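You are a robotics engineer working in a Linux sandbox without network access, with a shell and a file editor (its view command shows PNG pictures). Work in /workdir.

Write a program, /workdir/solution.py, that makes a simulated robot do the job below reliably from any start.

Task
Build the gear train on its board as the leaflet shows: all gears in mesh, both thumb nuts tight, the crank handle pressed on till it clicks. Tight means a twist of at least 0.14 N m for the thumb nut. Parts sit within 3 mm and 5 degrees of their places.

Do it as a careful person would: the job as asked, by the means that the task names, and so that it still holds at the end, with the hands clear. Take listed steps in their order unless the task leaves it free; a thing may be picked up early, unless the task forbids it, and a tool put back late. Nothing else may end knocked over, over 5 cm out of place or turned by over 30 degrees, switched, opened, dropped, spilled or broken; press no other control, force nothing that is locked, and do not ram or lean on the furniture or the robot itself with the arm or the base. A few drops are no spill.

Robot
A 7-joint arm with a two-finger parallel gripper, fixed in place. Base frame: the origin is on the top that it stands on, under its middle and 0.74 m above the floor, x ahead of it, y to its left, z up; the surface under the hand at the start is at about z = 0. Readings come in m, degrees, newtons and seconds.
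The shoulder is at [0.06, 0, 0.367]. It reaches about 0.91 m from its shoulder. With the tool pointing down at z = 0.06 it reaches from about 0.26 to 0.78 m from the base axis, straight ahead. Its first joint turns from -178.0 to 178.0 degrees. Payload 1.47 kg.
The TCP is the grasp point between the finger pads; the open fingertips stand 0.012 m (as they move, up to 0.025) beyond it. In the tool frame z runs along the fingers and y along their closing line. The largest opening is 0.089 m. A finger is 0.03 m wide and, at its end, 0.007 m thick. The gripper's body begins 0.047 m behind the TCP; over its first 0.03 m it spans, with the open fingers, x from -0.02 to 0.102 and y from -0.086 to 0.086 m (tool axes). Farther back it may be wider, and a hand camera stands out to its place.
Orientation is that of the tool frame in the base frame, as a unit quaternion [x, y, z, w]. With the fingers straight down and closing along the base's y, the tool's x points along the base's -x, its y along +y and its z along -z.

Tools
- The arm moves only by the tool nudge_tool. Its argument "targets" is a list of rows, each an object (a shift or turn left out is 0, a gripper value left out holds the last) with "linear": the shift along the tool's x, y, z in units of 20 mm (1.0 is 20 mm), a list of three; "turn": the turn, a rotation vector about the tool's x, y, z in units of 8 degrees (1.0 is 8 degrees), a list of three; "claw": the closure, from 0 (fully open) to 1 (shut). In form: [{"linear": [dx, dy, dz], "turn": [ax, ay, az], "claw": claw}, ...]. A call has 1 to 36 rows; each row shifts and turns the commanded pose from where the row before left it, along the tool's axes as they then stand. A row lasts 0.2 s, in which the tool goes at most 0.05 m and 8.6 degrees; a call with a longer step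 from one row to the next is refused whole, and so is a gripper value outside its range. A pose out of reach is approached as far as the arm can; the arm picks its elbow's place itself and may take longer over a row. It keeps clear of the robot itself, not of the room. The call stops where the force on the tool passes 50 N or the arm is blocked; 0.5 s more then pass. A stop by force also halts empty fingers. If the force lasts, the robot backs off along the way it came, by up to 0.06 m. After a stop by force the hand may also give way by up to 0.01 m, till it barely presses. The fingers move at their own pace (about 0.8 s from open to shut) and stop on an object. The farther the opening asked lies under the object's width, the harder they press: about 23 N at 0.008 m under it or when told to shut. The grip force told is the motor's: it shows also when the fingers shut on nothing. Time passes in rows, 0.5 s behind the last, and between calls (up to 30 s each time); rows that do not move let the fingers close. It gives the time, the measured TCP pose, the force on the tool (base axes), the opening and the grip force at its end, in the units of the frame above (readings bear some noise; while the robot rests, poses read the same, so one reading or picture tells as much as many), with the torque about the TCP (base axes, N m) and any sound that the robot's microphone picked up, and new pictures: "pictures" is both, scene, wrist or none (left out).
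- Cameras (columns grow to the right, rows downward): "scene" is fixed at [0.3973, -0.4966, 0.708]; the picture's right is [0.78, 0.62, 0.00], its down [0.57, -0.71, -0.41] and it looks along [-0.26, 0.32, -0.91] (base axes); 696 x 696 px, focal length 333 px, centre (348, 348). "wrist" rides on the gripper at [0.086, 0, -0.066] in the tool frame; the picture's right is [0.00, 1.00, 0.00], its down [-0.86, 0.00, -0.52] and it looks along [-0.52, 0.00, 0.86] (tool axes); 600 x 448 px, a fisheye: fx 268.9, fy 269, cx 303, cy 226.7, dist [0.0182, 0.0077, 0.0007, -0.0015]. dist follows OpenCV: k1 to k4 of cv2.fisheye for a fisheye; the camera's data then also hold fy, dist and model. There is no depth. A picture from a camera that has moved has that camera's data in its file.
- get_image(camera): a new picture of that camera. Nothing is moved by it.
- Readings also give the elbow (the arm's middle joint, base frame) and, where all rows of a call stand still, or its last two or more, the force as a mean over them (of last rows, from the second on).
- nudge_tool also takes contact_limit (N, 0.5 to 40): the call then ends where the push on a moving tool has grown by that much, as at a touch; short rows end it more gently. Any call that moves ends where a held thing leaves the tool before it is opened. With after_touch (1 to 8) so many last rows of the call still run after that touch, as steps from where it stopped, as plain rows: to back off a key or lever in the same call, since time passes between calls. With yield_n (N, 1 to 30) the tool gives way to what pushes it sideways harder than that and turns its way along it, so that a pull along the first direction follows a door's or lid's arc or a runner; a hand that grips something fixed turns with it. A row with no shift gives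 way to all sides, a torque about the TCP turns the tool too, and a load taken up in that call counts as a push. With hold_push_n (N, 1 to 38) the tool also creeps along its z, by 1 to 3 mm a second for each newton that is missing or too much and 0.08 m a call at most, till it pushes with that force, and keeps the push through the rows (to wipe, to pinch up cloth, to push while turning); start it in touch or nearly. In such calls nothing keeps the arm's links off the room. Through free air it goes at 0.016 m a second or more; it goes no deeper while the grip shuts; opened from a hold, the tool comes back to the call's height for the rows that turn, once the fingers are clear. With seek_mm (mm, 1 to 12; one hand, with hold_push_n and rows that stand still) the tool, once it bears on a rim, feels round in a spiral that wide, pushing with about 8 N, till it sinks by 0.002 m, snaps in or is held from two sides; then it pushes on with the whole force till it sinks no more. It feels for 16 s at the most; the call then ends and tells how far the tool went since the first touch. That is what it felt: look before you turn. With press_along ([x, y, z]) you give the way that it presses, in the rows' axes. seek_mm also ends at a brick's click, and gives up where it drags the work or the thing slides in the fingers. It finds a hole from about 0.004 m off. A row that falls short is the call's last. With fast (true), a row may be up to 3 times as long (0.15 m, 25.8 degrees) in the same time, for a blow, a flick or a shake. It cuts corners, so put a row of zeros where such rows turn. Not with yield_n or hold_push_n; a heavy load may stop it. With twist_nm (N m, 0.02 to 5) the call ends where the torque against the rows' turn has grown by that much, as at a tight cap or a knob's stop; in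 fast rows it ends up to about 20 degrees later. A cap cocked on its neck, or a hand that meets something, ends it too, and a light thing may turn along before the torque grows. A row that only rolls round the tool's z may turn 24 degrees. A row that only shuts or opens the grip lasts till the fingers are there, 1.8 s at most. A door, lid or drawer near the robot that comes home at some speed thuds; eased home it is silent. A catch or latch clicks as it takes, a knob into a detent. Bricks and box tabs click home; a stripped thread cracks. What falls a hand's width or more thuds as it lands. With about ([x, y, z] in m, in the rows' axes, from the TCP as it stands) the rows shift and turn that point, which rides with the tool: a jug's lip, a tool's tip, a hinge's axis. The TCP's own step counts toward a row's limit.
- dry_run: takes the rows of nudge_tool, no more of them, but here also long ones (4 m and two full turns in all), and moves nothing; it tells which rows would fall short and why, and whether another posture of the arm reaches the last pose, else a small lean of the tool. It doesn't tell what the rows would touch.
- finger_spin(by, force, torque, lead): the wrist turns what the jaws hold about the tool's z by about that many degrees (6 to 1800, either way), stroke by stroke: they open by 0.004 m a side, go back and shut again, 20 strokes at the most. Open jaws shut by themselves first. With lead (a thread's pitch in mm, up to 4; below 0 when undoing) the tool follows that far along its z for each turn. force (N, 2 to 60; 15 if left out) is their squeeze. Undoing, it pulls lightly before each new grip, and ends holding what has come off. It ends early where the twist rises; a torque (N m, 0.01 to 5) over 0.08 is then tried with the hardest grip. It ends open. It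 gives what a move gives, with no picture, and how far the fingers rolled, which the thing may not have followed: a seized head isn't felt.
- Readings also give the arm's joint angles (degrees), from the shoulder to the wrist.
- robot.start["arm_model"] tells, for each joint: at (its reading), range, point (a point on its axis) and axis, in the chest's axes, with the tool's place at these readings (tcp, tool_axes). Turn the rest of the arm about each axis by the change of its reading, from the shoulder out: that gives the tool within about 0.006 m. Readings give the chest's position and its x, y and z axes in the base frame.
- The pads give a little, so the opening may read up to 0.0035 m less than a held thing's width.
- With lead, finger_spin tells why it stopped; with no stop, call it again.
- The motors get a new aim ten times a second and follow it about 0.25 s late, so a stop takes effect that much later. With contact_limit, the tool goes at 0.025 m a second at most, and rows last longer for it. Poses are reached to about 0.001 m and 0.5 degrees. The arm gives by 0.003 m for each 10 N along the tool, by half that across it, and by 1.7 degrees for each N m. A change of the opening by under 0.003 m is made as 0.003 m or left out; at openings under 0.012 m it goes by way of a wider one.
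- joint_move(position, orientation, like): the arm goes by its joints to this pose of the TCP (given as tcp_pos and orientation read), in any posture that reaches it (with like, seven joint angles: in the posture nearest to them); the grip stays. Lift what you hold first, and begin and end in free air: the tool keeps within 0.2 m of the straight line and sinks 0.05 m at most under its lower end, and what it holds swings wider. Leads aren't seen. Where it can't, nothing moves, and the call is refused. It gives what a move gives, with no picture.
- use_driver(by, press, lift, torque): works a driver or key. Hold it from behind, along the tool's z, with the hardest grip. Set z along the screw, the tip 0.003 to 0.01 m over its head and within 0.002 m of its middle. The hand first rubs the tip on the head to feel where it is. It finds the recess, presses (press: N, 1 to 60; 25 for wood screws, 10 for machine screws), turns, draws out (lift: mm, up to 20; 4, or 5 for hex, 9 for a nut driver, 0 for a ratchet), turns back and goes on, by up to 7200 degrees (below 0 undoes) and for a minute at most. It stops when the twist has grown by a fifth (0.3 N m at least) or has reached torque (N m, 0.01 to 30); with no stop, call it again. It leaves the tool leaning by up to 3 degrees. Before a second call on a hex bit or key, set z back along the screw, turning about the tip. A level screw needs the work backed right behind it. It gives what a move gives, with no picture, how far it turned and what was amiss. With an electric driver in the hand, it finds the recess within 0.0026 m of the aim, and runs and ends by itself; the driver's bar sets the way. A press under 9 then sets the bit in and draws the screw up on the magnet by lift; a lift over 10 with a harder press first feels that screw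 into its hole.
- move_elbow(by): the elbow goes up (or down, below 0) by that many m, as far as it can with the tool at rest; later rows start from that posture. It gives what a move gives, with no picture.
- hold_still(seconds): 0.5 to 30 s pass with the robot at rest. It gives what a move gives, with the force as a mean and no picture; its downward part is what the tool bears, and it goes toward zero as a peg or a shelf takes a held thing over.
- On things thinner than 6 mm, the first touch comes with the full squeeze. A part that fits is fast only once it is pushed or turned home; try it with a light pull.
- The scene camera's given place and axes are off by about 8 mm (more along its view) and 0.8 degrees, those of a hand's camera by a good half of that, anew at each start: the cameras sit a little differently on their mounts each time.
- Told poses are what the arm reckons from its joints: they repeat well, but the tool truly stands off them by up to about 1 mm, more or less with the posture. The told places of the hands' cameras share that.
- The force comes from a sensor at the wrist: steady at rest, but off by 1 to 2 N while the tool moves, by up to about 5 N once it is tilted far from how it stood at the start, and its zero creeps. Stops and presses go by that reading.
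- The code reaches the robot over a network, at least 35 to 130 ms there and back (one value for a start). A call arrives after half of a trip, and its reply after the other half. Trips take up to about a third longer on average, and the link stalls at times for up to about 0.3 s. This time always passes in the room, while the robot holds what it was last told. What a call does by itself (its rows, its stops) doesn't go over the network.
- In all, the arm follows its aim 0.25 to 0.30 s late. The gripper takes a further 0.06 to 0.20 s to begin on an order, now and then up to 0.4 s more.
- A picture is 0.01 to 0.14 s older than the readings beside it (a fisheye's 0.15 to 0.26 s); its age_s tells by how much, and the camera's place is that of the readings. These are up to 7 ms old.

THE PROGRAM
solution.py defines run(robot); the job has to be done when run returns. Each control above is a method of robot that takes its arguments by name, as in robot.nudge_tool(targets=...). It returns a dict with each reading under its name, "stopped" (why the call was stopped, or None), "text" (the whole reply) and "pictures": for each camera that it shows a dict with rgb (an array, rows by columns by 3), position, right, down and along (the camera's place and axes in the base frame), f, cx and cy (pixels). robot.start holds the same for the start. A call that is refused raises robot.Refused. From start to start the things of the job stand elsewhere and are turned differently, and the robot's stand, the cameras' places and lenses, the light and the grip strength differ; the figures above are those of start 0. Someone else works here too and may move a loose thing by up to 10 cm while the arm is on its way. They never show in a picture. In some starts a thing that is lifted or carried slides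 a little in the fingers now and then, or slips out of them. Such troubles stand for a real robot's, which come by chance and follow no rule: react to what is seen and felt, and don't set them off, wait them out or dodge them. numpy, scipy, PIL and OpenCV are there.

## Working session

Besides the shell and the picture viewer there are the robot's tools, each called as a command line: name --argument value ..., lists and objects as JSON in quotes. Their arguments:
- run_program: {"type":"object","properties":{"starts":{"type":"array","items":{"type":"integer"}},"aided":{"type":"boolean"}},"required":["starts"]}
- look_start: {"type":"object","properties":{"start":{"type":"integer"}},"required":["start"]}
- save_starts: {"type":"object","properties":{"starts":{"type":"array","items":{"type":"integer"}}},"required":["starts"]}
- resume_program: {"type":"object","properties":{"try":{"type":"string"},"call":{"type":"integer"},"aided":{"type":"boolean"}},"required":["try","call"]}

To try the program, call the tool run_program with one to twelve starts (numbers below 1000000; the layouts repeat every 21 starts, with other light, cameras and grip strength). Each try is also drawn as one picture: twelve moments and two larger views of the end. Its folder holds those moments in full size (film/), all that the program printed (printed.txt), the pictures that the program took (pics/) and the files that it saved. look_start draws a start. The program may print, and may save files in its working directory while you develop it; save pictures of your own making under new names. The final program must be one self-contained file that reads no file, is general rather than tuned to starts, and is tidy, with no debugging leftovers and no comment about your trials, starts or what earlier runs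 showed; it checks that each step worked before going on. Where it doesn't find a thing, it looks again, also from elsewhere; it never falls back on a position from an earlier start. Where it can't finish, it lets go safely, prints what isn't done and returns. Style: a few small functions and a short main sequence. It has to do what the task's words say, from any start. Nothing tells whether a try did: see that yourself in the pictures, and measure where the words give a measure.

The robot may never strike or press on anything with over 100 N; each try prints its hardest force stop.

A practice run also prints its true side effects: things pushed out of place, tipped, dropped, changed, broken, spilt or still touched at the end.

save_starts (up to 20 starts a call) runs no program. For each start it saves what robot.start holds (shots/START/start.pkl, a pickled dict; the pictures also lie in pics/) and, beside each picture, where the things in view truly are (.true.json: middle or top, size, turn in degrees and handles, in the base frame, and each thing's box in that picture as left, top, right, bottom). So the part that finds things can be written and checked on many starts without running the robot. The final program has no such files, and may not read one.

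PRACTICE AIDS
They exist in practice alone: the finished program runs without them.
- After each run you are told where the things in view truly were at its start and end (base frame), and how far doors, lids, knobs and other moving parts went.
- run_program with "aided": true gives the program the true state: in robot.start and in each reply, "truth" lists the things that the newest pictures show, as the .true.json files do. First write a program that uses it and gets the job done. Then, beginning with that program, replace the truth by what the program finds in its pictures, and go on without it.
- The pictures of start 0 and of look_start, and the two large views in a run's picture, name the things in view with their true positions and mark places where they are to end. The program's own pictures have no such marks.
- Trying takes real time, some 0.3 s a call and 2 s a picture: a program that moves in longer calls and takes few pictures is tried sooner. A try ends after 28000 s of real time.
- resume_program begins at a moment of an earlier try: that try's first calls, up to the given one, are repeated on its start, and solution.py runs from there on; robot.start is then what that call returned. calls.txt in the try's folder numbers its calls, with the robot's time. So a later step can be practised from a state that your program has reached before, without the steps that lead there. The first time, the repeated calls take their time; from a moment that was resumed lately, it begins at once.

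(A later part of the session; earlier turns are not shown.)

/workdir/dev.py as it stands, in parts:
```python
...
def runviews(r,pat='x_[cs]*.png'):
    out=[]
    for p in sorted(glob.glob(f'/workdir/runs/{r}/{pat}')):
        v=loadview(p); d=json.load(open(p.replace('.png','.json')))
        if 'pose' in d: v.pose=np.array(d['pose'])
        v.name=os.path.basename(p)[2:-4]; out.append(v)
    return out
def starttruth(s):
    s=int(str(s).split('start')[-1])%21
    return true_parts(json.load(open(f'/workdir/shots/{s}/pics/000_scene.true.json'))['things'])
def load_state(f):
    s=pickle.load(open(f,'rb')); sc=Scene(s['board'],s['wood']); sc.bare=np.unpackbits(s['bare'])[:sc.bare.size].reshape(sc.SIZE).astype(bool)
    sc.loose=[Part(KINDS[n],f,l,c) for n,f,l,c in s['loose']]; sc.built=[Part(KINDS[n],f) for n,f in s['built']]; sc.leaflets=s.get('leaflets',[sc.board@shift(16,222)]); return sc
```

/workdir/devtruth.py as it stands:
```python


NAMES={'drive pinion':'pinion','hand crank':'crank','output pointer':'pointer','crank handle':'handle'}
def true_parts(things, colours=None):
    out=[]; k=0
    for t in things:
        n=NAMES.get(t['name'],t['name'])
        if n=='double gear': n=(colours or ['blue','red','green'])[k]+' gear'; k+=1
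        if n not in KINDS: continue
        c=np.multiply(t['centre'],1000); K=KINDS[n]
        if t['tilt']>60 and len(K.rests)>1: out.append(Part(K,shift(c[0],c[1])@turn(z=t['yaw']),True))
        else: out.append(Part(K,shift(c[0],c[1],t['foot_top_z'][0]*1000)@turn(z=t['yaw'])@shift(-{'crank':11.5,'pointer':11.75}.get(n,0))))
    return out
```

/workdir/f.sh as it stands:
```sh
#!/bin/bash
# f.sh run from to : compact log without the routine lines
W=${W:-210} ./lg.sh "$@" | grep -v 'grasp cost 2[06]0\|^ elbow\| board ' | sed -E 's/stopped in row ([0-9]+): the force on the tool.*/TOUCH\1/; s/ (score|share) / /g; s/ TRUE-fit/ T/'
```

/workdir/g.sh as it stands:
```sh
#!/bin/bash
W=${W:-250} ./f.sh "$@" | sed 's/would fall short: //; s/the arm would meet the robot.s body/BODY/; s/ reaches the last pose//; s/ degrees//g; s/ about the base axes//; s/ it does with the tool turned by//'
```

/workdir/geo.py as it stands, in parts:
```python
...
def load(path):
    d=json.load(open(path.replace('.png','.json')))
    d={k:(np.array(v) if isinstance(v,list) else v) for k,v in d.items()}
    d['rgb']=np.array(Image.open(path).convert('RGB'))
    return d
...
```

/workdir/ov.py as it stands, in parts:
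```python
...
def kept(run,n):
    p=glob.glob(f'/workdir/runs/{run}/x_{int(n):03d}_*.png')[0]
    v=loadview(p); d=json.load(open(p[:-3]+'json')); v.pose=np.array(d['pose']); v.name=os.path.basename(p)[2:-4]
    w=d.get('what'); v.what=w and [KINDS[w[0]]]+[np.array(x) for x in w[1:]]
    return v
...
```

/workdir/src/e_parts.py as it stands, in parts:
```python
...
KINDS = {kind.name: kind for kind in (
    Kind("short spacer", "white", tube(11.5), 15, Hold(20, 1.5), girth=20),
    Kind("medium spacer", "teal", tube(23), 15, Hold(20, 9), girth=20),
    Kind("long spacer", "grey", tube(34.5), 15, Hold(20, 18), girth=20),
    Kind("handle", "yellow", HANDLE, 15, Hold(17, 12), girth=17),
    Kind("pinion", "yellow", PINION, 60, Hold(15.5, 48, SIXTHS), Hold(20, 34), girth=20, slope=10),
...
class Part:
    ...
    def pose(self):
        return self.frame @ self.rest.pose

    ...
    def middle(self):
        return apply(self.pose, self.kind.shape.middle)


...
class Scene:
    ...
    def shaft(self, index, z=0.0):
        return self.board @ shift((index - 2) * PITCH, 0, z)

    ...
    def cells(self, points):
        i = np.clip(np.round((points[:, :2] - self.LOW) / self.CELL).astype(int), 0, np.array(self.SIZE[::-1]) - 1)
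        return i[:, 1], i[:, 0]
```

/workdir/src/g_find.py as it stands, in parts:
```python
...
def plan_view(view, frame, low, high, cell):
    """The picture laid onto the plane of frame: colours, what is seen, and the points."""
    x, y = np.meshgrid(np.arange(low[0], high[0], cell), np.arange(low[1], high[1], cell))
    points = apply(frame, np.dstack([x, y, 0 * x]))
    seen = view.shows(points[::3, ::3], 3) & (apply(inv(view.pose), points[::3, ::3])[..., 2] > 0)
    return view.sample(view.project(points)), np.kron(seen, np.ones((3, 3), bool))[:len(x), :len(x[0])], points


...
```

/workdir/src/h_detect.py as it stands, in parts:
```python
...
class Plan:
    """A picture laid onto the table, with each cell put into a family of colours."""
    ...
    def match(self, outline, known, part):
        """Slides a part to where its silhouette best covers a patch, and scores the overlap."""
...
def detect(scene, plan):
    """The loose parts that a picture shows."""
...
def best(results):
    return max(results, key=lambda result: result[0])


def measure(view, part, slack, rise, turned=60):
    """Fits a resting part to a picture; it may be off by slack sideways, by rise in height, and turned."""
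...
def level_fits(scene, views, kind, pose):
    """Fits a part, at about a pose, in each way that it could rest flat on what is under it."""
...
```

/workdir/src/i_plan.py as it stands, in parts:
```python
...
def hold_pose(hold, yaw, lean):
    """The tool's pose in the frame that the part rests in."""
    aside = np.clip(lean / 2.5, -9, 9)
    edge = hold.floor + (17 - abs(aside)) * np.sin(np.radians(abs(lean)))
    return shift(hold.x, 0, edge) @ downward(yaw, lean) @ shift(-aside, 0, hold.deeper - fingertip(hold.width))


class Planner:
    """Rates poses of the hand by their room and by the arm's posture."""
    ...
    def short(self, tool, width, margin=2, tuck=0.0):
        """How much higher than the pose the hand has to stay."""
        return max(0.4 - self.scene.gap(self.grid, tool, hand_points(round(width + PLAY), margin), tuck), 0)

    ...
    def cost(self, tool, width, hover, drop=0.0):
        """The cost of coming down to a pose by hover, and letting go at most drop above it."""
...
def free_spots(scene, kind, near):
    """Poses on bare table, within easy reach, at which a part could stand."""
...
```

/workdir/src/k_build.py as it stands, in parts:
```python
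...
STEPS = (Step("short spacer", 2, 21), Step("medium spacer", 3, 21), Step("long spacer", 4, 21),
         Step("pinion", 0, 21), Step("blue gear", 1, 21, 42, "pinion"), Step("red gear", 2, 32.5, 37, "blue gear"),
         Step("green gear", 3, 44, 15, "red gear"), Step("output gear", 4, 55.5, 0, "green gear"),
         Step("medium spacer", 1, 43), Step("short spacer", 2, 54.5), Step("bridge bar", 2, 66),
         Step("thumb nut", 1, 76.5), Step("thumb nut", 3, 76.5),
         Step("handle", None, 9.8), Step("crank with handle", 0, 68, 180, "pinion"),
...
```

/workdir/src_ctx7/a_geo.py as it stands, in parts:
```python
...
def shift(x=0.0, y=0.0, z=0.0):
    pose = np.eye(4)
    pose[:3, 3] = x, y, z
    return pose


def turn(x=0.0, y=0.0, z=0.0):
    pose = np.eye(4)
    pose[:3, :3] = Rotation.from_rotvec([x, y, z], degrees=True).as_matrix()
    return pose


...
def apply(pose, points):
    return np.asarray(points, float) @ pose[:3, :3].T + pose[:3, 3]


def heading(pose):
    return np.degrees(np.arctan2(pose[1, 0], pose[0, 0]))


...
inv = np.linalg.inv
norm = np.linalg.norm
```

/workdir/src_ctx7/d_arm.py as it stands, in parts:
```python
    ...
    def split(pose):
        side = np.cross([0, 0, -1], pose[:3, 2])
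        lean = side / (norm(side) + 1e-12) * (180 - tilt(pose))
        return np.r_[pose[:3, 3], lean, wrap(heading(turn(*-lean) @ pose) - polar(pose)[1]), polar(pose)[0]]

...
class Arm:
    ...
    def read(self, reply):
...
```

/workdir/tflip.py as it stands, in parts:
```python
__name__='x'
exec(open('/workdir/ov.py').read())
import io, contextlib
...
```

```bash
cd /workdir && cat dev.py; ls runs/034_start109 | tr '\n' ' '; sed -n '/STEP pinion 0 2/,/STEP pinion 0 4/p' runs/034_start109/log.txt | cut -c1-130 | uniq -c | head -90
```

```text
"""development helpers: loads the src files into this namespace"""
import glob, json, pickle, time, sys, os
for _f in sorted(glob.glob('/workdir/src/*.py')):
    exec(compile(open(_f).read(), _f, 'exec'))
from PIL import Image, ImageDraw
np.set_printoptions(precision=2, suppress=True, linewidth=170)
def loadpic(path):
    d=json.load(open(path.replace('.png','.json')))
    d['rgb']=np.array(Image.open(path).convert('RGB'))
    return d
def loadview(path,mount=np.zeros(6)):
    d=loadpic(path)
    if 'tcp' in d:
        tool=shift(*np.multiply(d['tcp'],1000)); tool[:3,:3]=Rotation.from_quat(d['quat']).as_matrix(); g=d.get('grip',0.0888)*1000
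    else: tool,g=None,0
    v=View(d,mount,tool,g); v.truth=d.get('truth'); return v
def overlay(view,items,centre=None,half=80,scale=4,label=''):
    """items: (shape,pose)"""
    if centre is None: centre=view.project(apply(items[0][1],items[0][0].middle))
    x0,y0=int(centre[0]-half),int(centre[1]-half)
    im=Image.fromarray(np.asarray(view.lens['rgb'])).crop((x0,y0,x0+2*half,y0+2*half)).resize((2*half*scale,2*half*scale),Image.BICUBIC)
    d=ImageDraw.Draw(im)
    for s,p in items:
        pts,_=s.edges(apply(inv(p),view.pose[:3,3])); w=apply(p,pts); w=w[view.shows(w)]
        for u,v in (view.project(w)-[x0,y0]+0.5)*scale: d.rectangle([u-.5,v-.5,u+.5,v+.5],fill='magenta')
    d.text((3,3),label,fill='white')
    return im
def tile(ims,out,cols=4):
    w=max(i.width for i in ims);h=max(i.height for i in ims); im=Image.new('RGB',(w*cols,h*((len(ims)+cols-1)//cols)))
    for i,p in enumerate(ims): im.paste(p,(i%cols*w,i//cols*h))
    im.save(out)
exec(open('/workdir/devtruth.py').read())
RUNS=['009_start2','009_start14','012_start12','013_start18','013_start1','013_start6','013_start7','013_start15','013_start20']
def runviews(r,pat='x_[cs]*.png'):
    out=[]
    for p in sorted(glob.glob(f'/workdir/runs/{r}/{pat}')):
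        v=loadview(p); d=json.load(open(p.replace('.png','.json')))
        if 'pose' in d: v.pose=np.array(d['pose'])
        v.name=os.path.basename(p)[2:-4]; out.append(v)
    return out
def starttruth(s):
    s=int(str(s).split('start')[-1])%21
    return true_parts(json.load(open(f'/workdir/shots/{s}/pics/000_scene.true.json'))['things'])
def load_state(f):
    s=pickle.load(open(f,'rb')); sc=Scene(s['board'],s['wood']); sc.bare=np.unpackbits(s['bare'])[:sc.bare.size].reshape(sc.SIZE).astype(bool)
    sc.loose=[Part(KINDS[n],f,l,c) for n,f,l,c in s['loose']]; sc.built=[Part(KINDS[n],f) for n,f in s['built']]; sc.leaflets=s.get('leaflets',[sc.board@shift(16,222)]); return sc
calls.txt film film.png log.txt pics printed.txt search_035.pkl search_038.pkl search_041.pkl solution.py state_0128.pkl state_0179.pkl state_0220.pkl state_0260.pkl state_0290.pkl state_0336.pkl state_0452.pkl state_0482.pkl state_0487.pkl state_0493.pkl state_0499.pkl x_001_cal0.json x_001_cal0.png x_002_cal1.json x_002_cal1.png x_003_cal2.json x_003_cal2.png x_004_cal3.json x_004_cal3.png x_005_cal4.json x_005_cal4.png x_006_cal5.json x_006_cal5.png x_007_s.json x_007_s.png x_008_s.json x_008_s.png x_009_s.json x_009_s.png x_010_s.json x_010_s.png x_011_s.json x_011_s.png x_012_s.json x_012_s.png x_013_s.json x_013_s.png x_014_s.json x_014_s.png x_015_s.json x_015_s.png x_016_s.json x_016_s.png x_017_s.json x_017_s.png x_018_s.json x_018_s.png x_019_s.json x_019_s.png x_020_s.json x_020_s.png x_021_s.json x_021_s.png x_022_s.json x_022_s.png x_023_near.json x_023_near.png x_024_held.json x_024_held.png x_025_seat.json x_025_seat.png x_026_near.json x_026_near.png x_027_held.json x_027_held.png x_028_seat.json x_028_seat.png x_029_near.json x_029_near.png x_030_held.json x_030_held.png x_031_seat.json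 x_031_seat.png x_032_near.json x_032_near.png x_033_search.json x_033_search.png x_034_search.json x_034_search.png x_035_search.json x_035_search.png x_036_search.json x_036_search.png x_037_search.json x_037_search.png x_038_search.json x_038_search.png x_039_search.json x_039_search.png x_040_search.json x_040_search.png x_041_search.json x_041_search.png x_042_near.json x_042_near.png x_043_s.json x_043_s.png x_044_s.json x_044_s.png x_045_s.json x_045_s.png x_046_s.json x_046_s.png x_047_s.json x_047_s.png x_048_near.json x_048_near.png x_049_near.json x_049_near.png x_050_near.json x_050_near.png x_051_near.json x_051_near.png x_052_near.json x_052_near.png       1 STEP pinion 0 2 t 336.4
      1     board 0.83 [-0.17  0.98  0.11]
      1     board 0.84 [-0.28  1.13  0.05]
      1     board 0.87 [0.26 0.67 0.04]
      1   searched pinion share 0.55 [ 474.8  -114.57   30.62] tilt 51 
      1     level [0.44 0.4  0.39 0.37] free 0.53
      1     resting True [ 484.32 -114.38   21.58] tilt 48
      3     grasp cost 260 None
      1     grasp cost 72 (60, -12, 20)
      8     grasp cost 260 None
      1     grasp cost 79 (60, -104, 20)
      1     grasp cost 77 (60, -74, 20)
      1     grasp cost 260 None
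      1     grasp cost 12 (53, 22, 20)
      1     elbow [-98.  72.  44. 162. -16. -50. -77.] [-55.  54.  10. 156. -38. -68. -30.] [-0.04  0.39  0.46]
      1     gripped t 377.1 p [ 464.6 -116.8   40.1] e [0.89 0.27 1.13] [-0.2  0.1 -0.1] F [1.1, -1.9, 2.6] T [0.11, 0.23, 0.24] w 19.6 27
      1     elbow [-31.  49.  42. 113. -48.  36. -50.] [ -5.  38.  15. 116. -10.  26. -74.] [-0.38  1.22  0.72]
      1     lowered to 17.9, left 1.0 t 388.7 p [569.8 109.4  27.9] e [ 0.7   1.33 -0.26] [-0.1  0.1 -0.1] F [0.0, -0.2, 0.1] T [0.01, 0.0
      1     elbow [ 43.  29. -25. 110.  -3.  48. 111.] [ 23.  27.  -3. 109. -17.  50. 120.] [-0.3  -1.24 -0.67]
      1     board 0.82 [-0.59  0.87 -0.3 ]
      1     board 0.86 [-0.16  0.83 -0.28]
      1     board 0.67 [-0.55  0.35 -0.16]
      1   searched pinion share 0.87 [572.02 111.18  11.26] tilt 104 
      1     level [0.59 0.51 0.34 0.34] free 0.61
      1   located pinion 1 score 0.60 share 0.55 [572.14 109.8   13.2 ] -85.9683368196889
      1       -> x_042_near
      1     grasp cost 74 (60, -100, 20)
      1     grasp cost 99 (65, -100, 20)
      3     grasp cost 260 None
      1     grasp cost 70 (60, -40, 20)
      1     grasp cost 68 (60, -9, 20)
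      1     grasp cost 68 (60, 22, 20)
      6     grasp cost 260 None
      1     grasp cost 76 (60, -131, 20)
      1     grasp cost 74 (60, -101, 20)
      1     grasp cost 74 (60, -71, 20)
      1     grasp cost 74 (25, -18, 62.0)
      1     grasp cost 75 (30, 2, 62.0)
      1     elbow [ 29.  40. -27. 133. -42. -27.  42.] [ 25.  38. -21. 134. -35. -26.  34.] [ 0.69 -0.33  0.15]
      1     gripped t 433.9 p [569.8 109.1  28.5] e [ 1.6   0.21 -0.02] [-0.1 -0.2  0.1] F [0.3, -1.2, 1.2] T [0.13, 0.13, 0.1] w 61.2 28.
      1 Setback: the pinion is not in the fingers
      1     t 436.8 p [539.1 152.   82.3] e [ 0.  0. -0.] [-0.  0.  0.] F [0.0, -1.6, 0.6] T [0.15, 0.05, 0.1] w 18.1 2.0 q [31, 33, -21, 
      1     lowered to 0.0, left 18.4 t 449.4 p [539.4 152.3  28.7] e [0. 0. 0.] [ 0. -0.  0.] F [0.2, -1.1, 1.9] T [0.08, 0.15, 0.08] w 0
      1 STEP pinion 0 3 t 452.3
      1     elbow [-10.  14.  34. 131. -13.  34.  10.] [-10.  14.  34. 131. -13.  34.  10.] [ 0.12 -0.29  0.23]
      1     elbow [  6. -23.  38. 164.  26.  32. -18.] [ 16. -21.  27. 164.  18.  31. -13.] [ 1.16  0.12 -0.18]
      1     elbow [ 51. -43.  31. 176.  32.  42. -21.] [ 55. -42.  25. 177.  26.  40. -17.] [ 1.12  0.05 -0.69]
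      1     elbow [ 41.  -5.  38. 150.   6.  29.  -5.] [ 41.  -5.  38. 150.   6.  29.  -5.] [1.09 1.26 0.11]
      1   located pinion 1 score 0.65 share 0.50 [650.28 253.64  13.19] 19.57005598995004
      1       -> x_048_near
      3     grasp cost 260 None
      1     grasp cost 70 (60, -40, 20)
      1     grasp cost 68 (60, -9, 20)
      1     grasp cost 68 (60, 22, 20)
      6     grasp cost 260 None
      1     grasp cost 76 (60, -131, 20)
      1     grasp cost 74 (60, -101, 20)
      1     grasp cost 74 (60, -71, 20)
      1     grasp cost 152 (65, -14, 20)
      1     grasp cost 260 None
      1     grasp cost 72 (60, -12, 20)
      8     grasp cost 260 None
      1     grasp cost 79 (60, -104, 20)
      1     grasp cost 77 (60, -74, 20)
      2     grasp cost 260 None
      1     grasp cost 72 (60, -34, 20)
      1     grasp cost 70 (60, -3, 20)
      8     grasp cost 260 None
      1     grasp cost 76 (60, -95, 20)
      1     grasp cost 77 (60, -65, 20)
      1     grasp cost 260 None
      1 Setback: the pinion cannot be grasped where it is
      1     t 482.0 p [588.  229.2  76.6] e [ 0.06 -0.2  -0.07] [-0.1 -0.3  0.2] F [0.5, -1.3, 1.1] T [0.1, 0.16, 0.12] w 88.8 0.1 q [33, 
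      1 STEP pinion 0 4 t 482.0
```

View /workdir/runs/034_start109/film.png

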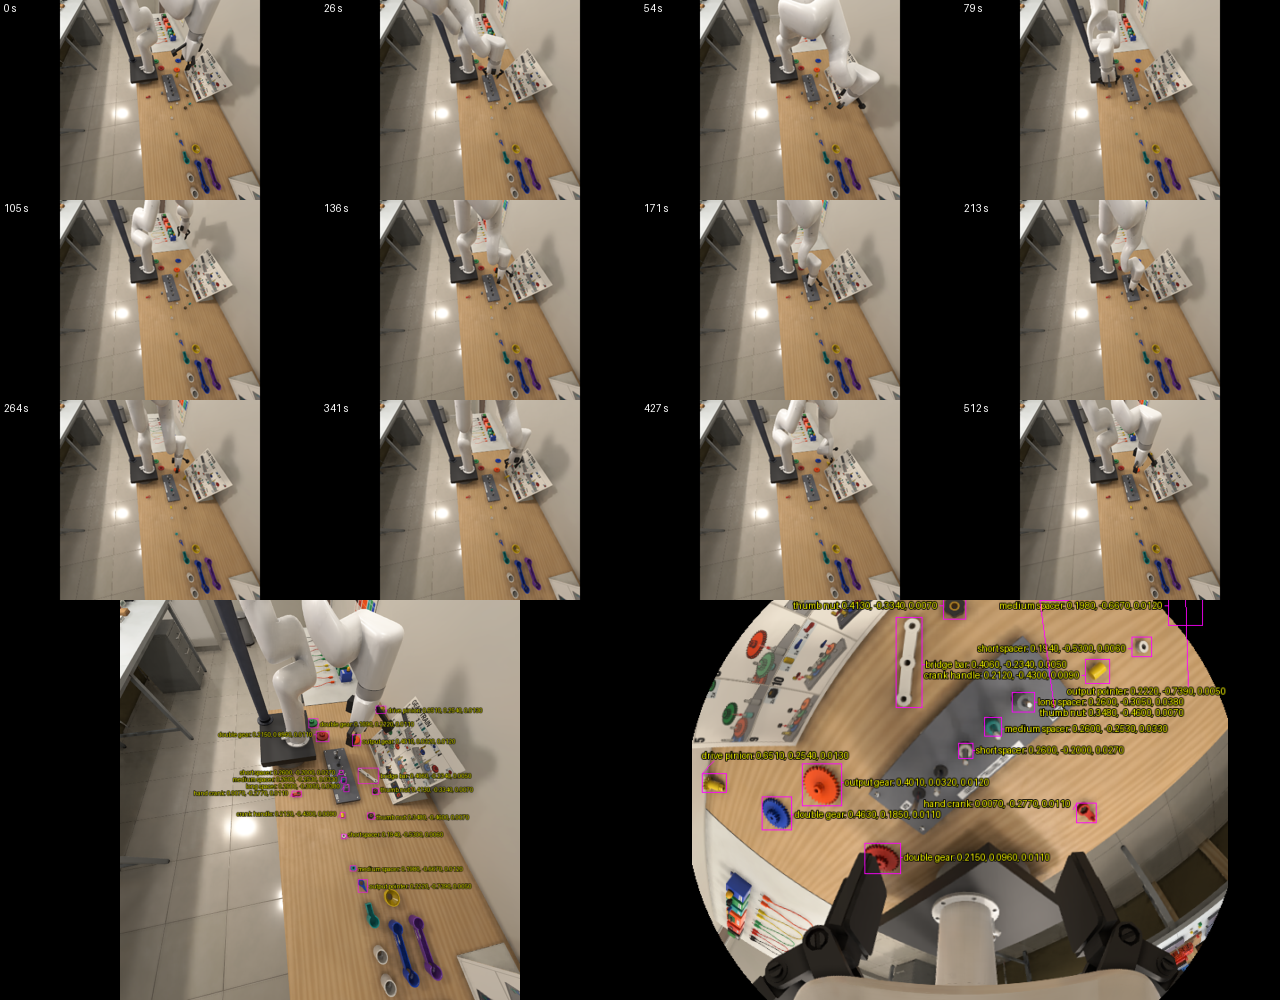

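```bash
cd /workdir && cat > t5.py <<'EOF'
exec(open('/workdir/dev.py').read())
sc=load_state('runs/034_start109/state_0336.pkl')
print('board',sc.board[:2,3],heading(sc.board),'leaflet',[(l[:2,3],heading(l)) for l in sc.leaflets])
print([(p.kind.name,p.middle.round()) for p in sc.loose])
K=KINDS['pinion']
for xy,h in (((572,110),-86),((650.3,253.6),19.6)):
    part=Part(K,shift(*xy)@turn(z=h),True,0.6)
    s2=[p for p in sc.loose if p.kind is not K]; sc.loose=s2+[part]
    P=Planner(sc)
    print(xy,[ [f[0][:2,3].round()] for f in itertools.islice(free_spots(sc,K,part.middle),3)])
    for lean in (-45,-30,-15,0,15,30,45):
        print(lean,[ (yaw,round(P.short(part.frame@hold_pose(part.rest.holds[0],yaw,lean),20),1),round(P.cost(part.frame@hold_pose(part.rest.holds[0],yaw,lean),20,40),0)) for yaw in (0,180)])
EOF
python t5.py
```

```text
board [ 259.57 -199.84] -89.88927038509867 leaflet [(array([ 483.6, -211.4]), np.float64(-89.88927038509867))]
[('handle', array([ 212., -430.,    8.])), ('short spacer', array([ 193., -530.,    6.])), ('output gear', array([402.,  32.,  12.])), ('thumb nut', array([ 348., -460.,    7.])), ('green gear', array([170., 221.,  11.])), ('pointer', array([ 222., -740.,    5.])), ('crank', array([   7., -277.,   10.])), ('red gear', array([215.,  96.,  11.])), ('thumb nut', array([ 413., -334.,    7.])), ('medium spacer', array([ 198., -666.,   11.])), ('blue gear', array([462., 183.,  11.])), ('bridge bar', array([ 405., -234.,    5.])), ('pointer', array([ 284., -890.,    5.])), ('bridge bar', array([ 610., -412.,    5.])), ('short spacer', array([ 374., -191.,    6.])), ('green gear', array([ 236., -832.,   11.]))]
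(572, 110) [[array([433., 302.])], [array([572., 228.])], [array([513., 294.])]]
-45 [(0, np.float64(9.2), inf), (180, np.float64(190.1), inf)]
-30 [(0, np.float64(18.5), inf), (180, np.float64(159.2), inf)]
-15 [(0, np.float64(25.7), inf), (180, np.float64(65.9), inf)]
0 [(0, np.float64(71.7), inf), (180, np.float64(33.5), inf)]
15 [(0, np.float64(170.6), inf), (180, np.float64(25.7), inf)]
30 [(0, np.float64(199.6), inf), (180, np.float64(18.5), inf)]
45 [(0, np.float64(229.6), inf), (180, np.float64(13.8), inf)]
(650.3, 253.6) [[array([433., 302.])], [array([569., 108.])], [array([513., 294.])]]
-45 [(0, np.float64(1983.5), inf), (180, np.float64(1995.9), inf)]
-30 [(0, np.float64(1987.9), inf), (180, np.float64(1995.0), inf)]
-15 [(0, np.float64(1993.0), inf), (180, np.float64(1998.7), inf)]
0 [(0, np.float64(1998.5), inf), (180, np.float64(1998.5), inf)]
15 [(0, np.float64(1998.7), inf), (180, np.float64(1993.0), inf)]
30 [(0, np.float64(1995.0), inf), (180, np.float64(1987.9), inf)]
45 [(0, np.float64(2013.8), inf), (180, np.float64(1983.5), inf)]
```

```bash
cd /workdir && python - <<'EOF'
import json
for s in (4,0,2):
    d=json.load(open(f'shots/{s}/pics/000_scene.true.json'))
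    print(s,[(t['name'],t['centre'],t.get('size')) for t in d['things'] if not any(k in t['name'] for k in ('gear','spacer','nut','crank','pointer','pinion','bar')) or 'leaflet' in t['name']][:8])
EOF
python ov.py 034_start109 35 38 42 48 2>&1 | tail -3; cat ov.py
```

```text
4 []
0 []
2 []
# ov.py run n1 n2 ... : overlays of kept pictures
exec(open('/workdir/dev.py').read())
def kept(run,n):
    p=glob.glob(f'/workdir/runs/{run}/x_{int(n):03d}_*.png')[0]
    v=loadview(p); d=json.load(open(p[:-3]+'json')); v.pose=np.array(d['pose']); v.name=os.path.basename(p)[2:-4]
    w=d.get('what'); v.what=w and [KINDS[w[0]]]+[np.array(x) for x in w[1:]]
    return v
if __name__=='__main__':
    ims=[]
    for n in sys.argv[2:]:
        v=kept(sys.argv[1],n)
        if not v.what: ims.append(Image.fromarray(v.lens['rgb']).resize((400,300))); continue
        sh=v.what[0].shape; c=v.project(apply(v.what[1],sh.middle))
        half=int(max(40,1.25*np.abs(v.project(apply(v.what[1],sh.rims[:,:3]))-c).max())); sc=max(1,round(180/half))
        ims.append(overlay(v,[],c,half,sc,v.name).resize((360,360)))
        for p in v.what[1:]: ims.append(overlay(v,[(sh,p)],c,half,sc,v.name).resize((360,360)))
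    tile(ims,'/workdir/v/a.png',int(os.environ.get('C',3)))
```

```bash
cd /workdir && cat > t6.py <<'EOF'
exec(open('/workdir/dev.py').read())
import re
for d in sorted(glob.glob('runs/03[024]_start*')):
    fs=sorted(glob.glob(d+'/state_*.pkl'))
    if not fs: continue
    sc=load_state(fs[-1])
    r,c=np.nonzero(cv2.morphologyEx(np.uint8(sc.bare),cv2.MORPH_OPEN,np.ones((3,3)))); p=np.c_[c*2+sc.LOW[0],r*2+sc.LOW[1],0*r]
    b=apply(inv(sc.board),p); L=(inv(sc.board)@sc.leaflets[0])
    s=int(d.split('start')[-1])
    print(s%21,'board',sc.board[:2,3].round(),round(heading(sc.board)),'leaf y %.0f'%L[1,3],'bare y pct',np.percentile(b[:,1],[0.1,99,99.9]).round())
EOF
python t6.py | sort -n | awk '!s[$1]++'
```

```text
0 board [ 260. -150.] -90 leaf y 218 bare y pct [-364.  420.  432.]
1 board [326.  43.] -45 leaf y 226 bare y pct [-363.  424.  434.]
2 board [ 260. -300.] -90 leaf y 224 bare y pct [-363.  430.  494.]
3 board [ 210. -200.] -90 leaf y 219 bare y pct [-362.  425.  433.]
4 board [ 260. -200.] -90 leaf y 224 bare y pct [-363.  426.  435.]
5 board [ 261. -300.] -90 leaf y 224 bare y pct [-363.  427.  435.]
6 board [ 260. -149.] -90 leaf y 226 bare y pct [-363.  420.  432.]
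7 board [260. 300.] -90 leaf y 226 bare y pct [-362.  425.  433.]
8 board [ 259. -200.] -90 leaf y 226 bare y pct [-362.  425.  434.]
9 board [ 261. -100.] -90 leaf y 226 bare y pct [-363.  426.  434.]
10 board [ 211. -249.] -90 leaf y 222 bare y pct [-363.  425.  433.]
12 board [ 261. -200.] -90 leaf y 222 bare y pct [-363.  425.  434.]
14 board [ 259. -152.] -90 leaf y 226 bare y pct [-364.  422.  434.]
15 board [ 260. -100.] -90 leaf y 226 bare y pct [-365.  425.  436.]
16 board [ 260. -150.] -90 leaf y 226 bare y pct [-362.  424.  434.]
17 board [ 260. -150.] -90 leaf y 228 bare y pct [-364.  425.  434.]
18 board [396. -28.] -45 leaf y 194 bare y pct [-363.  425.  434.]
19 board [ 210. -250.] -90 leaf y 209 bare y pct [-362.  426.  434.]
20 board [254. 113.] -45 leaf y 222 bare y pct [-364.  424.  434.]
```

View /workdir/runs/034_start109/x_048_near.png

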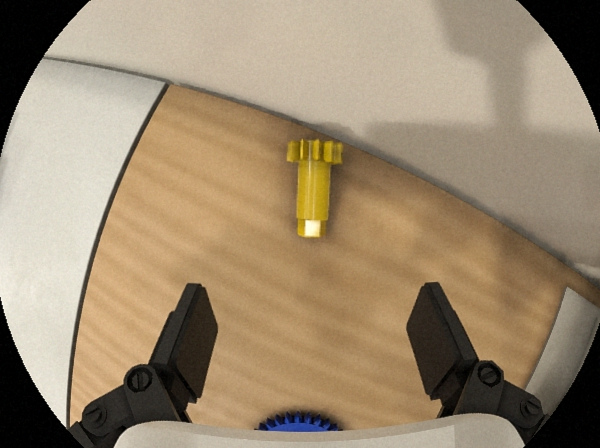

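```bash
cd /workdir && cat > t7.py <<'EOF'
exec(open('/workdir/dev.py').read())
seen=set(); low=[]
for d in sorted(glob.glob('runs/03[024]_start*'))[::-1]:
    fs=sorted(glob.glob(d+'/state_*.pkl'))
    s=int(d.split('start')[-1])
    if not fs: continue
    sc=load_state(fs[0]); T=starttruth(s); out=[]
    for p in sc.loose:
        if min(norm(p.middle[:2]-t.middle[:2])+99*(t.kind is not p.kind) for t in T)>12:
            b=apply(inv(sc.board),p.middle); out.append('%s%s %.2f (%d,%d)'%(p.kind.name,'*'*p.lying,p.score,b[0],b[1]))
        else: low.append(p.score)
    print(s,out)
print(np.percentile(low,[0,1,5,20,50]))
EOF
python t7.py
```

```text
111 ['long spacer* 0.49 (821,-49)', 'long spacer 0.48 (160,89)', 'bridge bar 0.48 (149,231)', 'pinion 0.37 (594,52)', 'bridge bar 0.37 (-198,317)']
110 []
109 ['short spacer 0.50 (-8,114)', 'pointer 0.48 (690,22)', 'bridge bar 0.38 (212,349)', 'green gear 0.34 (632,-24)']
108 []
107 ['long spacer 0.64 (5,-108)']
106 ['pointer 0.57 (678,40)', 'green gear 0.37 (633,-22)', 'long spacer* 0.36 (742,-44)', 'pinion* 0.33 (596,71)']
105 ['handle* 0.65 (-212,149)', 'pinion* 0.40 (607,54)', 'long spacer* 0.39 (822,-48)', 'bridge bar 0.34 (-198,322)']
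104 ['blue gear 0.49 (710,19)', 'pinion* 0.39 (580,54)', 'bridge bar 0.36 (210,254)', 'short spacer 0.36 (-166,230)']
103 ['short spacer 0.61 (287,50)', 'long spacer* 0.48 (202,90)', 'pinion* 0.42 (606,48)', 'pointer 0.38 (684,43)', 'bridge bar 0.31 (40,210)']
102 []
101 ['short spacer 0.48 (136,95)']
100 ['long spacer 0.69 (279,272)', 'long spacer 0.65 (41,-108)', 'bridge bar 0.46 (149,233)', 'handle* 0.42 (592,44)']
83 ['blue gear 0.46 (709,22)', 'pinion* 0.38 (589,42)', 'pinion* 0.33 (591,67)']
82 ['handle* 0.43 (596,45)', 'short spacer 0.35 (289,48)', 'bridge bar 0.30 (-165,222)']
81 ['medium spacer* 0.39 (612,-41)']
79 ['long spacer 0.65 (43,-107)', 'short spacer 0.40 (-14,175)', 'pinion 0.37 (593,53)']
75 ['pointer 0.57 (684,23)', 'long spacer* 0.49 (813,-44)']
71 ['red gear 0.68 (-214,134)', 'short spacer 0.62 (81,139)', 'short spacer 0.54 (-8,87)', 'long spacer* 0.52 (812,-45)', 'pointer 0.42 (692,21)']
70 ['long spacer* 0.38 (12,-171)', 'blue gear 0.31 (712,21)']
69 ['pinion* 0.47 (609,54)', 'bridge bar 0.43 (-199,318)']
57 ['bridge bar 0.62 (-200,293)', 'long spacer* 0.53 (741,-52)', 'pinion* 0.45 (605,49)', 'long spacer* 0.37 (194,110)', 'bridge bar 0.34 (154,235)']
56 ['pinion* 0.38 (604,56)', 'green gear 0.38 (629,-23)']
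52 ['long spacer 0.65 (98,109)', 'handle* 0.35 (595,45)']
51 ['pinion* 0.45 (594,63)', 'green gear 0.38 (629,-24)', 'short spacer 0.30 (-146,88)']
49 ['pinion* 0.46 (594,45)', 'medium spacer* 0.45 (607,-43)', 'bridge bar 0.44 (-144,231)', 'long spacer* 0.41 (16,-97)', 'long spacer* 0.41 (-18,-271)', 'short spacer 0.37 (-37,-123)', 'green gear 0.37 (636,-19)', 'short spacer* 0.36 (-83,-259)', 'bridge bar 0.31 (152,233)']
48 ['pinion* 0.45 (606,55)', 'long spacer* 0.38 (-205,249)', 'bridge bar 0.33 (199,354)']
45 ['long spacer 0.71 (-55,101)', 'pinion* 0.38 (606,57)', 'medium spacer* 0.38 (612,-42)']
44 ['short spacer 0.52 (137,-134)', 'short spacer 0.44 (738,-50)', 'pinion 0.36 (595,52)']
43 ['pinion* 0.47 (590,45)', 'bridge bar 0.37 (-110,232)', 'green gear 0.37 (634,-20)']
42 ['pinion* 0.48 (606,46)']
[0.54 0.57 0.64 0.69 0.73]
```

```bash
cd /workdir && cat > t8.py <<'EOF'
# false-positive test of the seat check: fit the NEXT part on the pictures taken of an earlier one
exec(open('/workdir/ov.py').read().split("if __name__")[0])
def say(*a):pass
for run in sys.argv[1:]:
    sc=load_state(sorted(glob.glob(f'runs/{run}/state_*.pkl'))[0])
    vs=[kept(run,os.path.basename(p)[2:5]) for p in sorted(glob.glob(f'runs/{run}/x_*_seat.png'))]
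    out=[]
    for st in STEPS[1:]:
        if st.shaft is None: continue
        k=STEPS.index(st); prev=STEPS[k-1] if STEPS[k-1].shaft is not None else STEPS[k-2]
        v=next((v for v in vs if v.what[0].name==prev.name and abs(v.what[1][2,3]-prev.foot)<3 and norm((v.what[1]-sc.shaft(prev.shaft))[:2,3])<5),None)
        if v is None: continue
        part=Part(KINDS[st.name],sc.shaft(st.shaft,st.foot)@turn(z=st.yaw))
        trials=[Part(part.kind,shift(z=l)@part.frame) for l in (0,5,10,16)]
        fits=[(measure(v,t,0.1,1.5,10),t) for t in trials]
        sh,f=best([(0,part)]+[e for e in fits if e[1].frame[2,3]>part.frame[2,3]-2.5])
        out.append('%s%d %.2f/%+.0f'%(st.name[:6],st.shaft,sh,f.frame[2,3]-st.foot))
    print(run,out)
EOF
python t8.py 034_start100 034_start103 034_start107; grep -h inspected runs/034_start10[0-8]/log.txt | awk '{for(i=1;i<=NF;i++) if($i=="share"){n=$2" "$3; if(!(n in mn)||$(i+1)<mn[n])mn[n]=$(i+1); s[n]+=$(i+1); c[n]++}} END{for(n in mn)print n,mn[n],s[n]/c[n],c[n]}'
```

```text
034_start100 ['medium3 0.23/+10', 'long s4 0.31/-2', 'pinion0 0.23/+14', 'blue g1 0.15/+10', 'red ge2 0.20/+18', 'green 3 0.17/+11', 'output4 0.17/+5', 'medium1 0.42/-1', 'short 2 0.40/+16', 'bridge2 0.36/+12', 'thumb 1 0.28/-0', 'thumb 3 0.34/+1', 'crank 0 0.27/+0', 'pointe4 0.30/+4']
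034_start103 ['medium3 0.18/+9', 'long s4 0.22/+17', 'pinion0 0.26/+10', 'blue g1 0.12/+17', 'red ge2 0.16/+3', 'green 3 0.14/+9', 'output4 0.13/+4', 'medium1 0.45/-1', 'short 2 0.42/+15', 'bridge2 0.32/+1', 'thumb 1 0.22/+3', 'thumb 3 0.23/-1', 'crank 0 0.20/+5', 'pointe4 0.31/+1']
034_start107 ['medium3 0.22/+4', 'long s4 0.32/-2', 'pinion0 0.27/+14', 'blue g1 0.12/+16', 'red ge2 0.16/+17', 'green 3 0.16/-2', 'output4 0.12/+6', 'medium1 0.48/+5', 'short 2 0.38/+19', 'bridge2 0.33/+1', 'thumb 1 0.21/+0', 'thumb 3 0.33/+3', 'crank 0 0.17/+3', 'pointe4 0.30/+5']
red gear 0.63 0.674444 9
short spacer 0.56 0.71 18
bridge bar 0.71 0.781111 9
blue gear 0.60 0.66 9
pointer share 0.78 0.878889 9
crank with 0.48 0.546667 9
output gear 0.70 0.732222 18
thumb nut 0.66 0.761111 18
green gear 0.62 0.654444 9
pinion share 0.57 0.652778 18
long spacer 0.40 0.546 10
medium spacer 0.57 0.681667 18
```

```bash
cd /workdir && cat > t9.py <<'EOF'
import glob,re,numpy as np
R=[]
for f in glob.glob('runs/0[23]*_start*/log.txt'):
    if int(f.split('/')[1][:3])<26: continue
    for l in open(f):
        m=re.match(r'\s+located (.*) (\d|True|False) score ([\d.]+) share ([\d.]+)',l)
        if m: R.append((float(m[3])+float(m[4]),float(m[3]),float(m[4]),m[1],m[2],f.split('/')[1]))
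R.sort(); print(len(R))
for r in R[:22]: print('%.2f %.2f %.2f'%r[:3],*r[3:])
EOF
python t9.py
cat > t10.py <<'EOF'
# how well do the foreign things fit, in the survey views?
exec(open('/workdir/ov.py').read().split("if __name__")[0])
for run in sys.argv[1:]:
    sc=load_state(sorted(glob.glob(f'runs/{run}/state_*.pkl'))[0]); out=[]
    for v in runviews(run,'x_*_s.png'):
        if apply(inv(sc.board),v.pose[:3,3])[0]<380: continue
        for p in detect(sc,Plan(sc,v)):
            b=apply(inv(sc.board),p.middle)
            if b[0]>575:
                s=measure(v,p,3,0.2); s2=best([(s,p),*level_fits(sc,[v],p.kind,p.pose)])[0]
                out.append('%s%s %.2f/%.2f/%.2f'%(p.kind.name,'*'*p.lying,p.score,s,s2))
    print(run,out)
EOF
python t10.py 034_start100 034_start103 034_start104 034_start105 034_start106 034_start109 034_start111
```

```text
698
0.77 0.60 0.17 red gear 0 027_start26
0.77 0.60 0.17 red gear 0 027_start26
0.78 0.60 0.18 red gear 0 027_start26
0.78 0.60 0.18 red gear 0 027_start26
0.78 0.60 0.18 red gear 0 027_start26
0.78 0.60 0.18 red gear 0 027_start26
0.78 0.60 0.18 red gear 0 027_start26
0.79 0.60 0.19 red gear 0 027_start26
0.79 0.60 0.19 red gear 0 027_start26
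0.79 0.60 0.19 red gear 0 027_start26
0.79 0.60 0.19 red gear 0 027_start26
0.79 0.60 0.19 red gear 0 027_start26
0.79 0.60 0.19 red gear 0 027_start26
0.79 0.60 0.19 red gear 0 027_start26
0.80 0.60 0.20 red gear 0 027_start26
0.80 0.60 0.20 red gear 0 027_start26
0.80 0.60 0.20 red gear 0 027_start26
0.80 0.60 0.20 red gear 0 027_start26
0.82 0.58 0.24 bridge bar 0 030_start51
0.90 0.60 0.30 bridge bar 0 034_start102
1.02 0.85 0.17 red gear 0 027_start26
1.03 0.83 0.20 red gear 0 027_start26
034_start100 ['green gear 0.50/0.29/0.29', 'handle* 0.59/0.42/0.57']
034_start103 ['pointer 0.52/0.32/0.37', 'pinion* 0.61/0.38/0.39']
034_start104 ['pinion 0.51/0.32/0.36', 'blue gear 0.65/0.28/0.32', 'pinion* 0.58/0.38/0.45']
034_start105 ['pinion 0.51/0.31/0.38', 'pinion* 0.60/0.41/0.42', 'long spacer* 0.59/0.41/0.59']
034_start106 ['pointer 0.52/0.33/0.43', 'long spacer* 0.52/0.36/0.61', 'pinion* 0.52/0.37/0.45', 'pointer 0.75/0.26/0.34', 'green gear 0.52/0.28/0.30']
034_start109 ['pointer 0.68/0.29/0.37', 'green gear 0.51/0.29/0.29']
034_start111 ['pinion 0.51/0.30/0.40', 'pinion* 0.53/0.41/0.44', 'long spacer* 0.68/0.40/0.58']
```

```bash
cd /workdir && sed -i 's/for r in R\[:22\]/for r in sorted([r for r in R if "027" not in r[5]],key=lambda r:r[2])[:30]/' t9.py && python t9.py | awk '{printf "%s; ", $0} END{print ""}' | sed 's/_start/:/g'; W=170 ./g.sh 034_start102 'STEP bridge bar 2 0' 'STEP thumb nut 1 0' | head -30
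```

```text
698; 0.82 0.58 0.24 bridge bar 0 030:51; 0.90 0.60 0.30 bridge bar 0 034:102; 1.05 0.66 0.39 medium spacer 0 026:32; 1.06 0.60 0.46 long spacer 1 034:103; 1.27 0.79 0.48 pinion 0 034:106; 1.15 0.65 0.50 pinion 1 034:109; 1.22 0.70 0.52 pinion 1 034:109; 1.14 0.60 0.54 pinion 1 034:109; 1.14 0.60 0.54 pinion 1 034:109; 1.14 0.60 0.54 pointer 0 030:51; 1.15 0.60 0.55 pinion 1 034:109; 1.15 0.60 0.55 pinion 1 034:109; 1.32 0.76 0.56 pinion 0 030:44; 1.32 0.76 0.56 pinion 0 030:52; 1.33 0.77 0.56 pinion 0 034:101; 1.25 0.68 0.57 long spacer 0 032:83; 1.35 0.78 0.57 pinion 0 030:49; 1.24 0.66 0.58 long spacer 0 026:32; 1.27 0.69 0.58 long spacer 0 030:51; 1.36 0.78 0.58 pinion 0 034:102; 1.39 0.81 0.58 handle 1 032:83; 1.05 0.46 0.59 red gear 0 026:25; 1.26 0.67 0.59 red gear 0 030:44; 1.36 0.77 0.59 long spacer 0 030:43; 1.16 0.56 0.60 red gear 0 034:105; 1.39 0.79 0.60 pinion 0 030:57; 1.21 0.60 0.61 pinion 0 030:45; 1.21 0.60 0.61 red gear 0 030:45; 1.30 0.69 0.61 red gear 0 034:101; 1.34 0.73 0.61 red gear 0 034:101; 
STEP bridge bar 2 0 t 540.4
 located bridge bar 0 0.66 0.85 [318.3 -78.22 4.73] 144.78973721838727 x_054_near
 grasp cost 30 (0, -18, 22)
 pick stopped t 552.6 p [318.9 -78.3 35.1] F [0.1, 0.1, -0.2] w 33.1 0.1 q [-16, 18, 3, 166, 12, -4, 9] | TOUCH5
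Setback: something is in the way of the bridge bar
 t 553.4 p [317.4 -78.3 41.8] F [-0.1, 0.4, 0.0] w 33.1 0.0 q [-15, 16, 2, 166, 12, -2, 9] | 
STEP bridge bar 2 1 t 553.4
 located bridge bar 0 0.66 0.70 [318.15 -78.2 4.75] 144.83941148381965 x_055_near
 grasp cost 31 (0, 152, 22)
 pick stopped t 569.8 p [318.3 -78.3 35.] F [-0.1, -0.2, -0.1] w 32.8 0.0 q [-18, 18, -1, 166, -7, -4, -146] | TOUCH5
Setback: something is in the way of the bridge bar
 t 570.6 p [316.9 -78.2 41.7] F [0.2, 0.0, -0.2] w 32.8 0.3 q [-18, 16, -1, 167, -7, -3, -146] | 
STEP bridge bar 2 2 t 570.6
 located bridge bar 0 0.60 0.30 [320.31 -75.93 4.8] 148.72190771064984 x_056_near
 located bridge bar 0 0.65 0.76 [318.26 -78.19 4.74] 144.90070157758234 x_057_near
 grasp cost 47 (0, -23, 22)
 gripped t 597.4 p [275.2 -47.1 26.7] F [-0.1, 0.1, -0.1] w 22.0 28.0 q [-12, 20, 0, 174, 0, -14, 22] 
 lowered to -0.3, left 0.3 t 605.9 p [364.7 -270.7 26.9] F [0.2, -0.2, -0.1] w 22.0 28.0 q [-34, 30, -6, 139, 13, 11, -7] | 
 located bridge bar 0 0.87 0.89 [401.66 -308.61 4.77] 134.96457565761597 x_058_near
 grasp cost 3 (0, -3, 22)
 gripped t 620.6 p [402.2 -308.6 26.3] F [0.1, -0.1, 0.1] w 22.0 27.6 q [-33, 35, -7, 128, 13, 17, -6] 
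 in hand [0.81 0.75 0.72 0.38 0.71 0.29 0.28 0.18] [0.6 0.8 0.27] [-0.03 -0.18 -0.01]  x_059_held
 lowered to 81.0, left 0.6 t 632.3 p [396.6 -27.2 108.2] F [-0.2, -3.0, 0.0] w 22.0 28.0 q [2, 5, -6, 156, 0, 19, 41] | 
 lowered to 78.0, left 0.7 t 633.4 p [396.7 -27.4 105.3] F [-1.1, -3.2, 2.0] w 22.0 28.2 q [2, 6, -6, 156, 0, 18, 42] | 
 lowered to 66.0, left -0.5 t 636.9 p [396.5 -27.6 92.1] F [-0.1, -0.9, 0.6] w 22.0 27.7 q [2, 9, -6, 156, 1, 15, 40] | TOUCH13
 inspected bridge bar 0.80 [0.01 -0.03 -0.32] yaw -179.9  x_060_seat
STEP thumb nut 1 0 t 645.2
```

```bash
cd /workdir && cat > t11.py <<'EOF'
exec(open('/workdir/dev.py').read())
B={}
for d in sorted(glob.glob('runs/0[23]*_start*')):
    fs=sorted(glob.glob(d+'/state_*.pkl'))
    if fs: B[int(d.split('start')[-1])%21]=pickle.load(open(fs[0],'rb'))['board']
out=[]
for s,b in sorted(B.items()):
    p=apply(inv(b),[t.middle for t in starttruth(s)])
    out.append('%d:%d..%d,%d..%d'%(s,p[:,0].min(),p[:,0].max(),p[:,1].min(),p[:,1].max()))
print(' '.join(out))
EOF
python t11.py; ls runs/034_start106/ | grep _s.png | tr '\n' ' '; python - <<'EOF'
exec(open('/workdir/dev.py').read())
run='034_start106'; sc=load_state(sorted(glob.glob(f'/workdir/runs/{run}/state_*.pkl'))[0])
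acc=np.zeros((400,700,3)); n=np.zeros((400,700,1))
for v in runviews(run,'x_*_s.png'):
    c,seen,p=plan_view(v,sc.board,(-700,-400),(700,400),2)
    w=(seen/(1+(norm(p[...,:2]-v.pose[:2,3],axis=-1)/120)**4))[...,None]; acc+=c*w; n+=w
im=np.uint8(acc/(n+1e-9)); bare=sc.bare[sc.cells(p.reshape(-1,3))].reshape(400,700)
im2=im.copy(); im2[~bare]//=3
Image.fromarray(np.vstack([im[::-1],im2[::-1]])).save('/workdir/v/a.png')
EOF
```

```text
0:-495..488,-99..157 1:-457..551,-156..169 2:-382..408,-140..297 3:-412..529,-177..209 4:-422..539,-252..204 5:-456..461,-107..163 6:-439..381,-120..205 7:-409..467,-211..220 8:-474..424,-133..204 9:-419..479,-206..257 10:-454..447,-140..178 11:-476..519,-179..163 12:-502..516,-230..298 13:-409..496,-195..173 14:-452..532,-179..201 15:-433..389,-177..284 16:-457..451,-109..269 17:-484..501,-151..200 18:-522..475,-226..127 19:-466..521,-103..238 20:-447..463,-133..231
x_007_s.png x_008_s.png x_009_s.png x_010_s.png x_011_s.png x_012_s.png x_013_s.png x_014_s.png x_015_s.png x_016_s.png x_017_s.png x_018_s.png x_019_s.png x_020_s.png x_021_s.png x_022_s.png 
```

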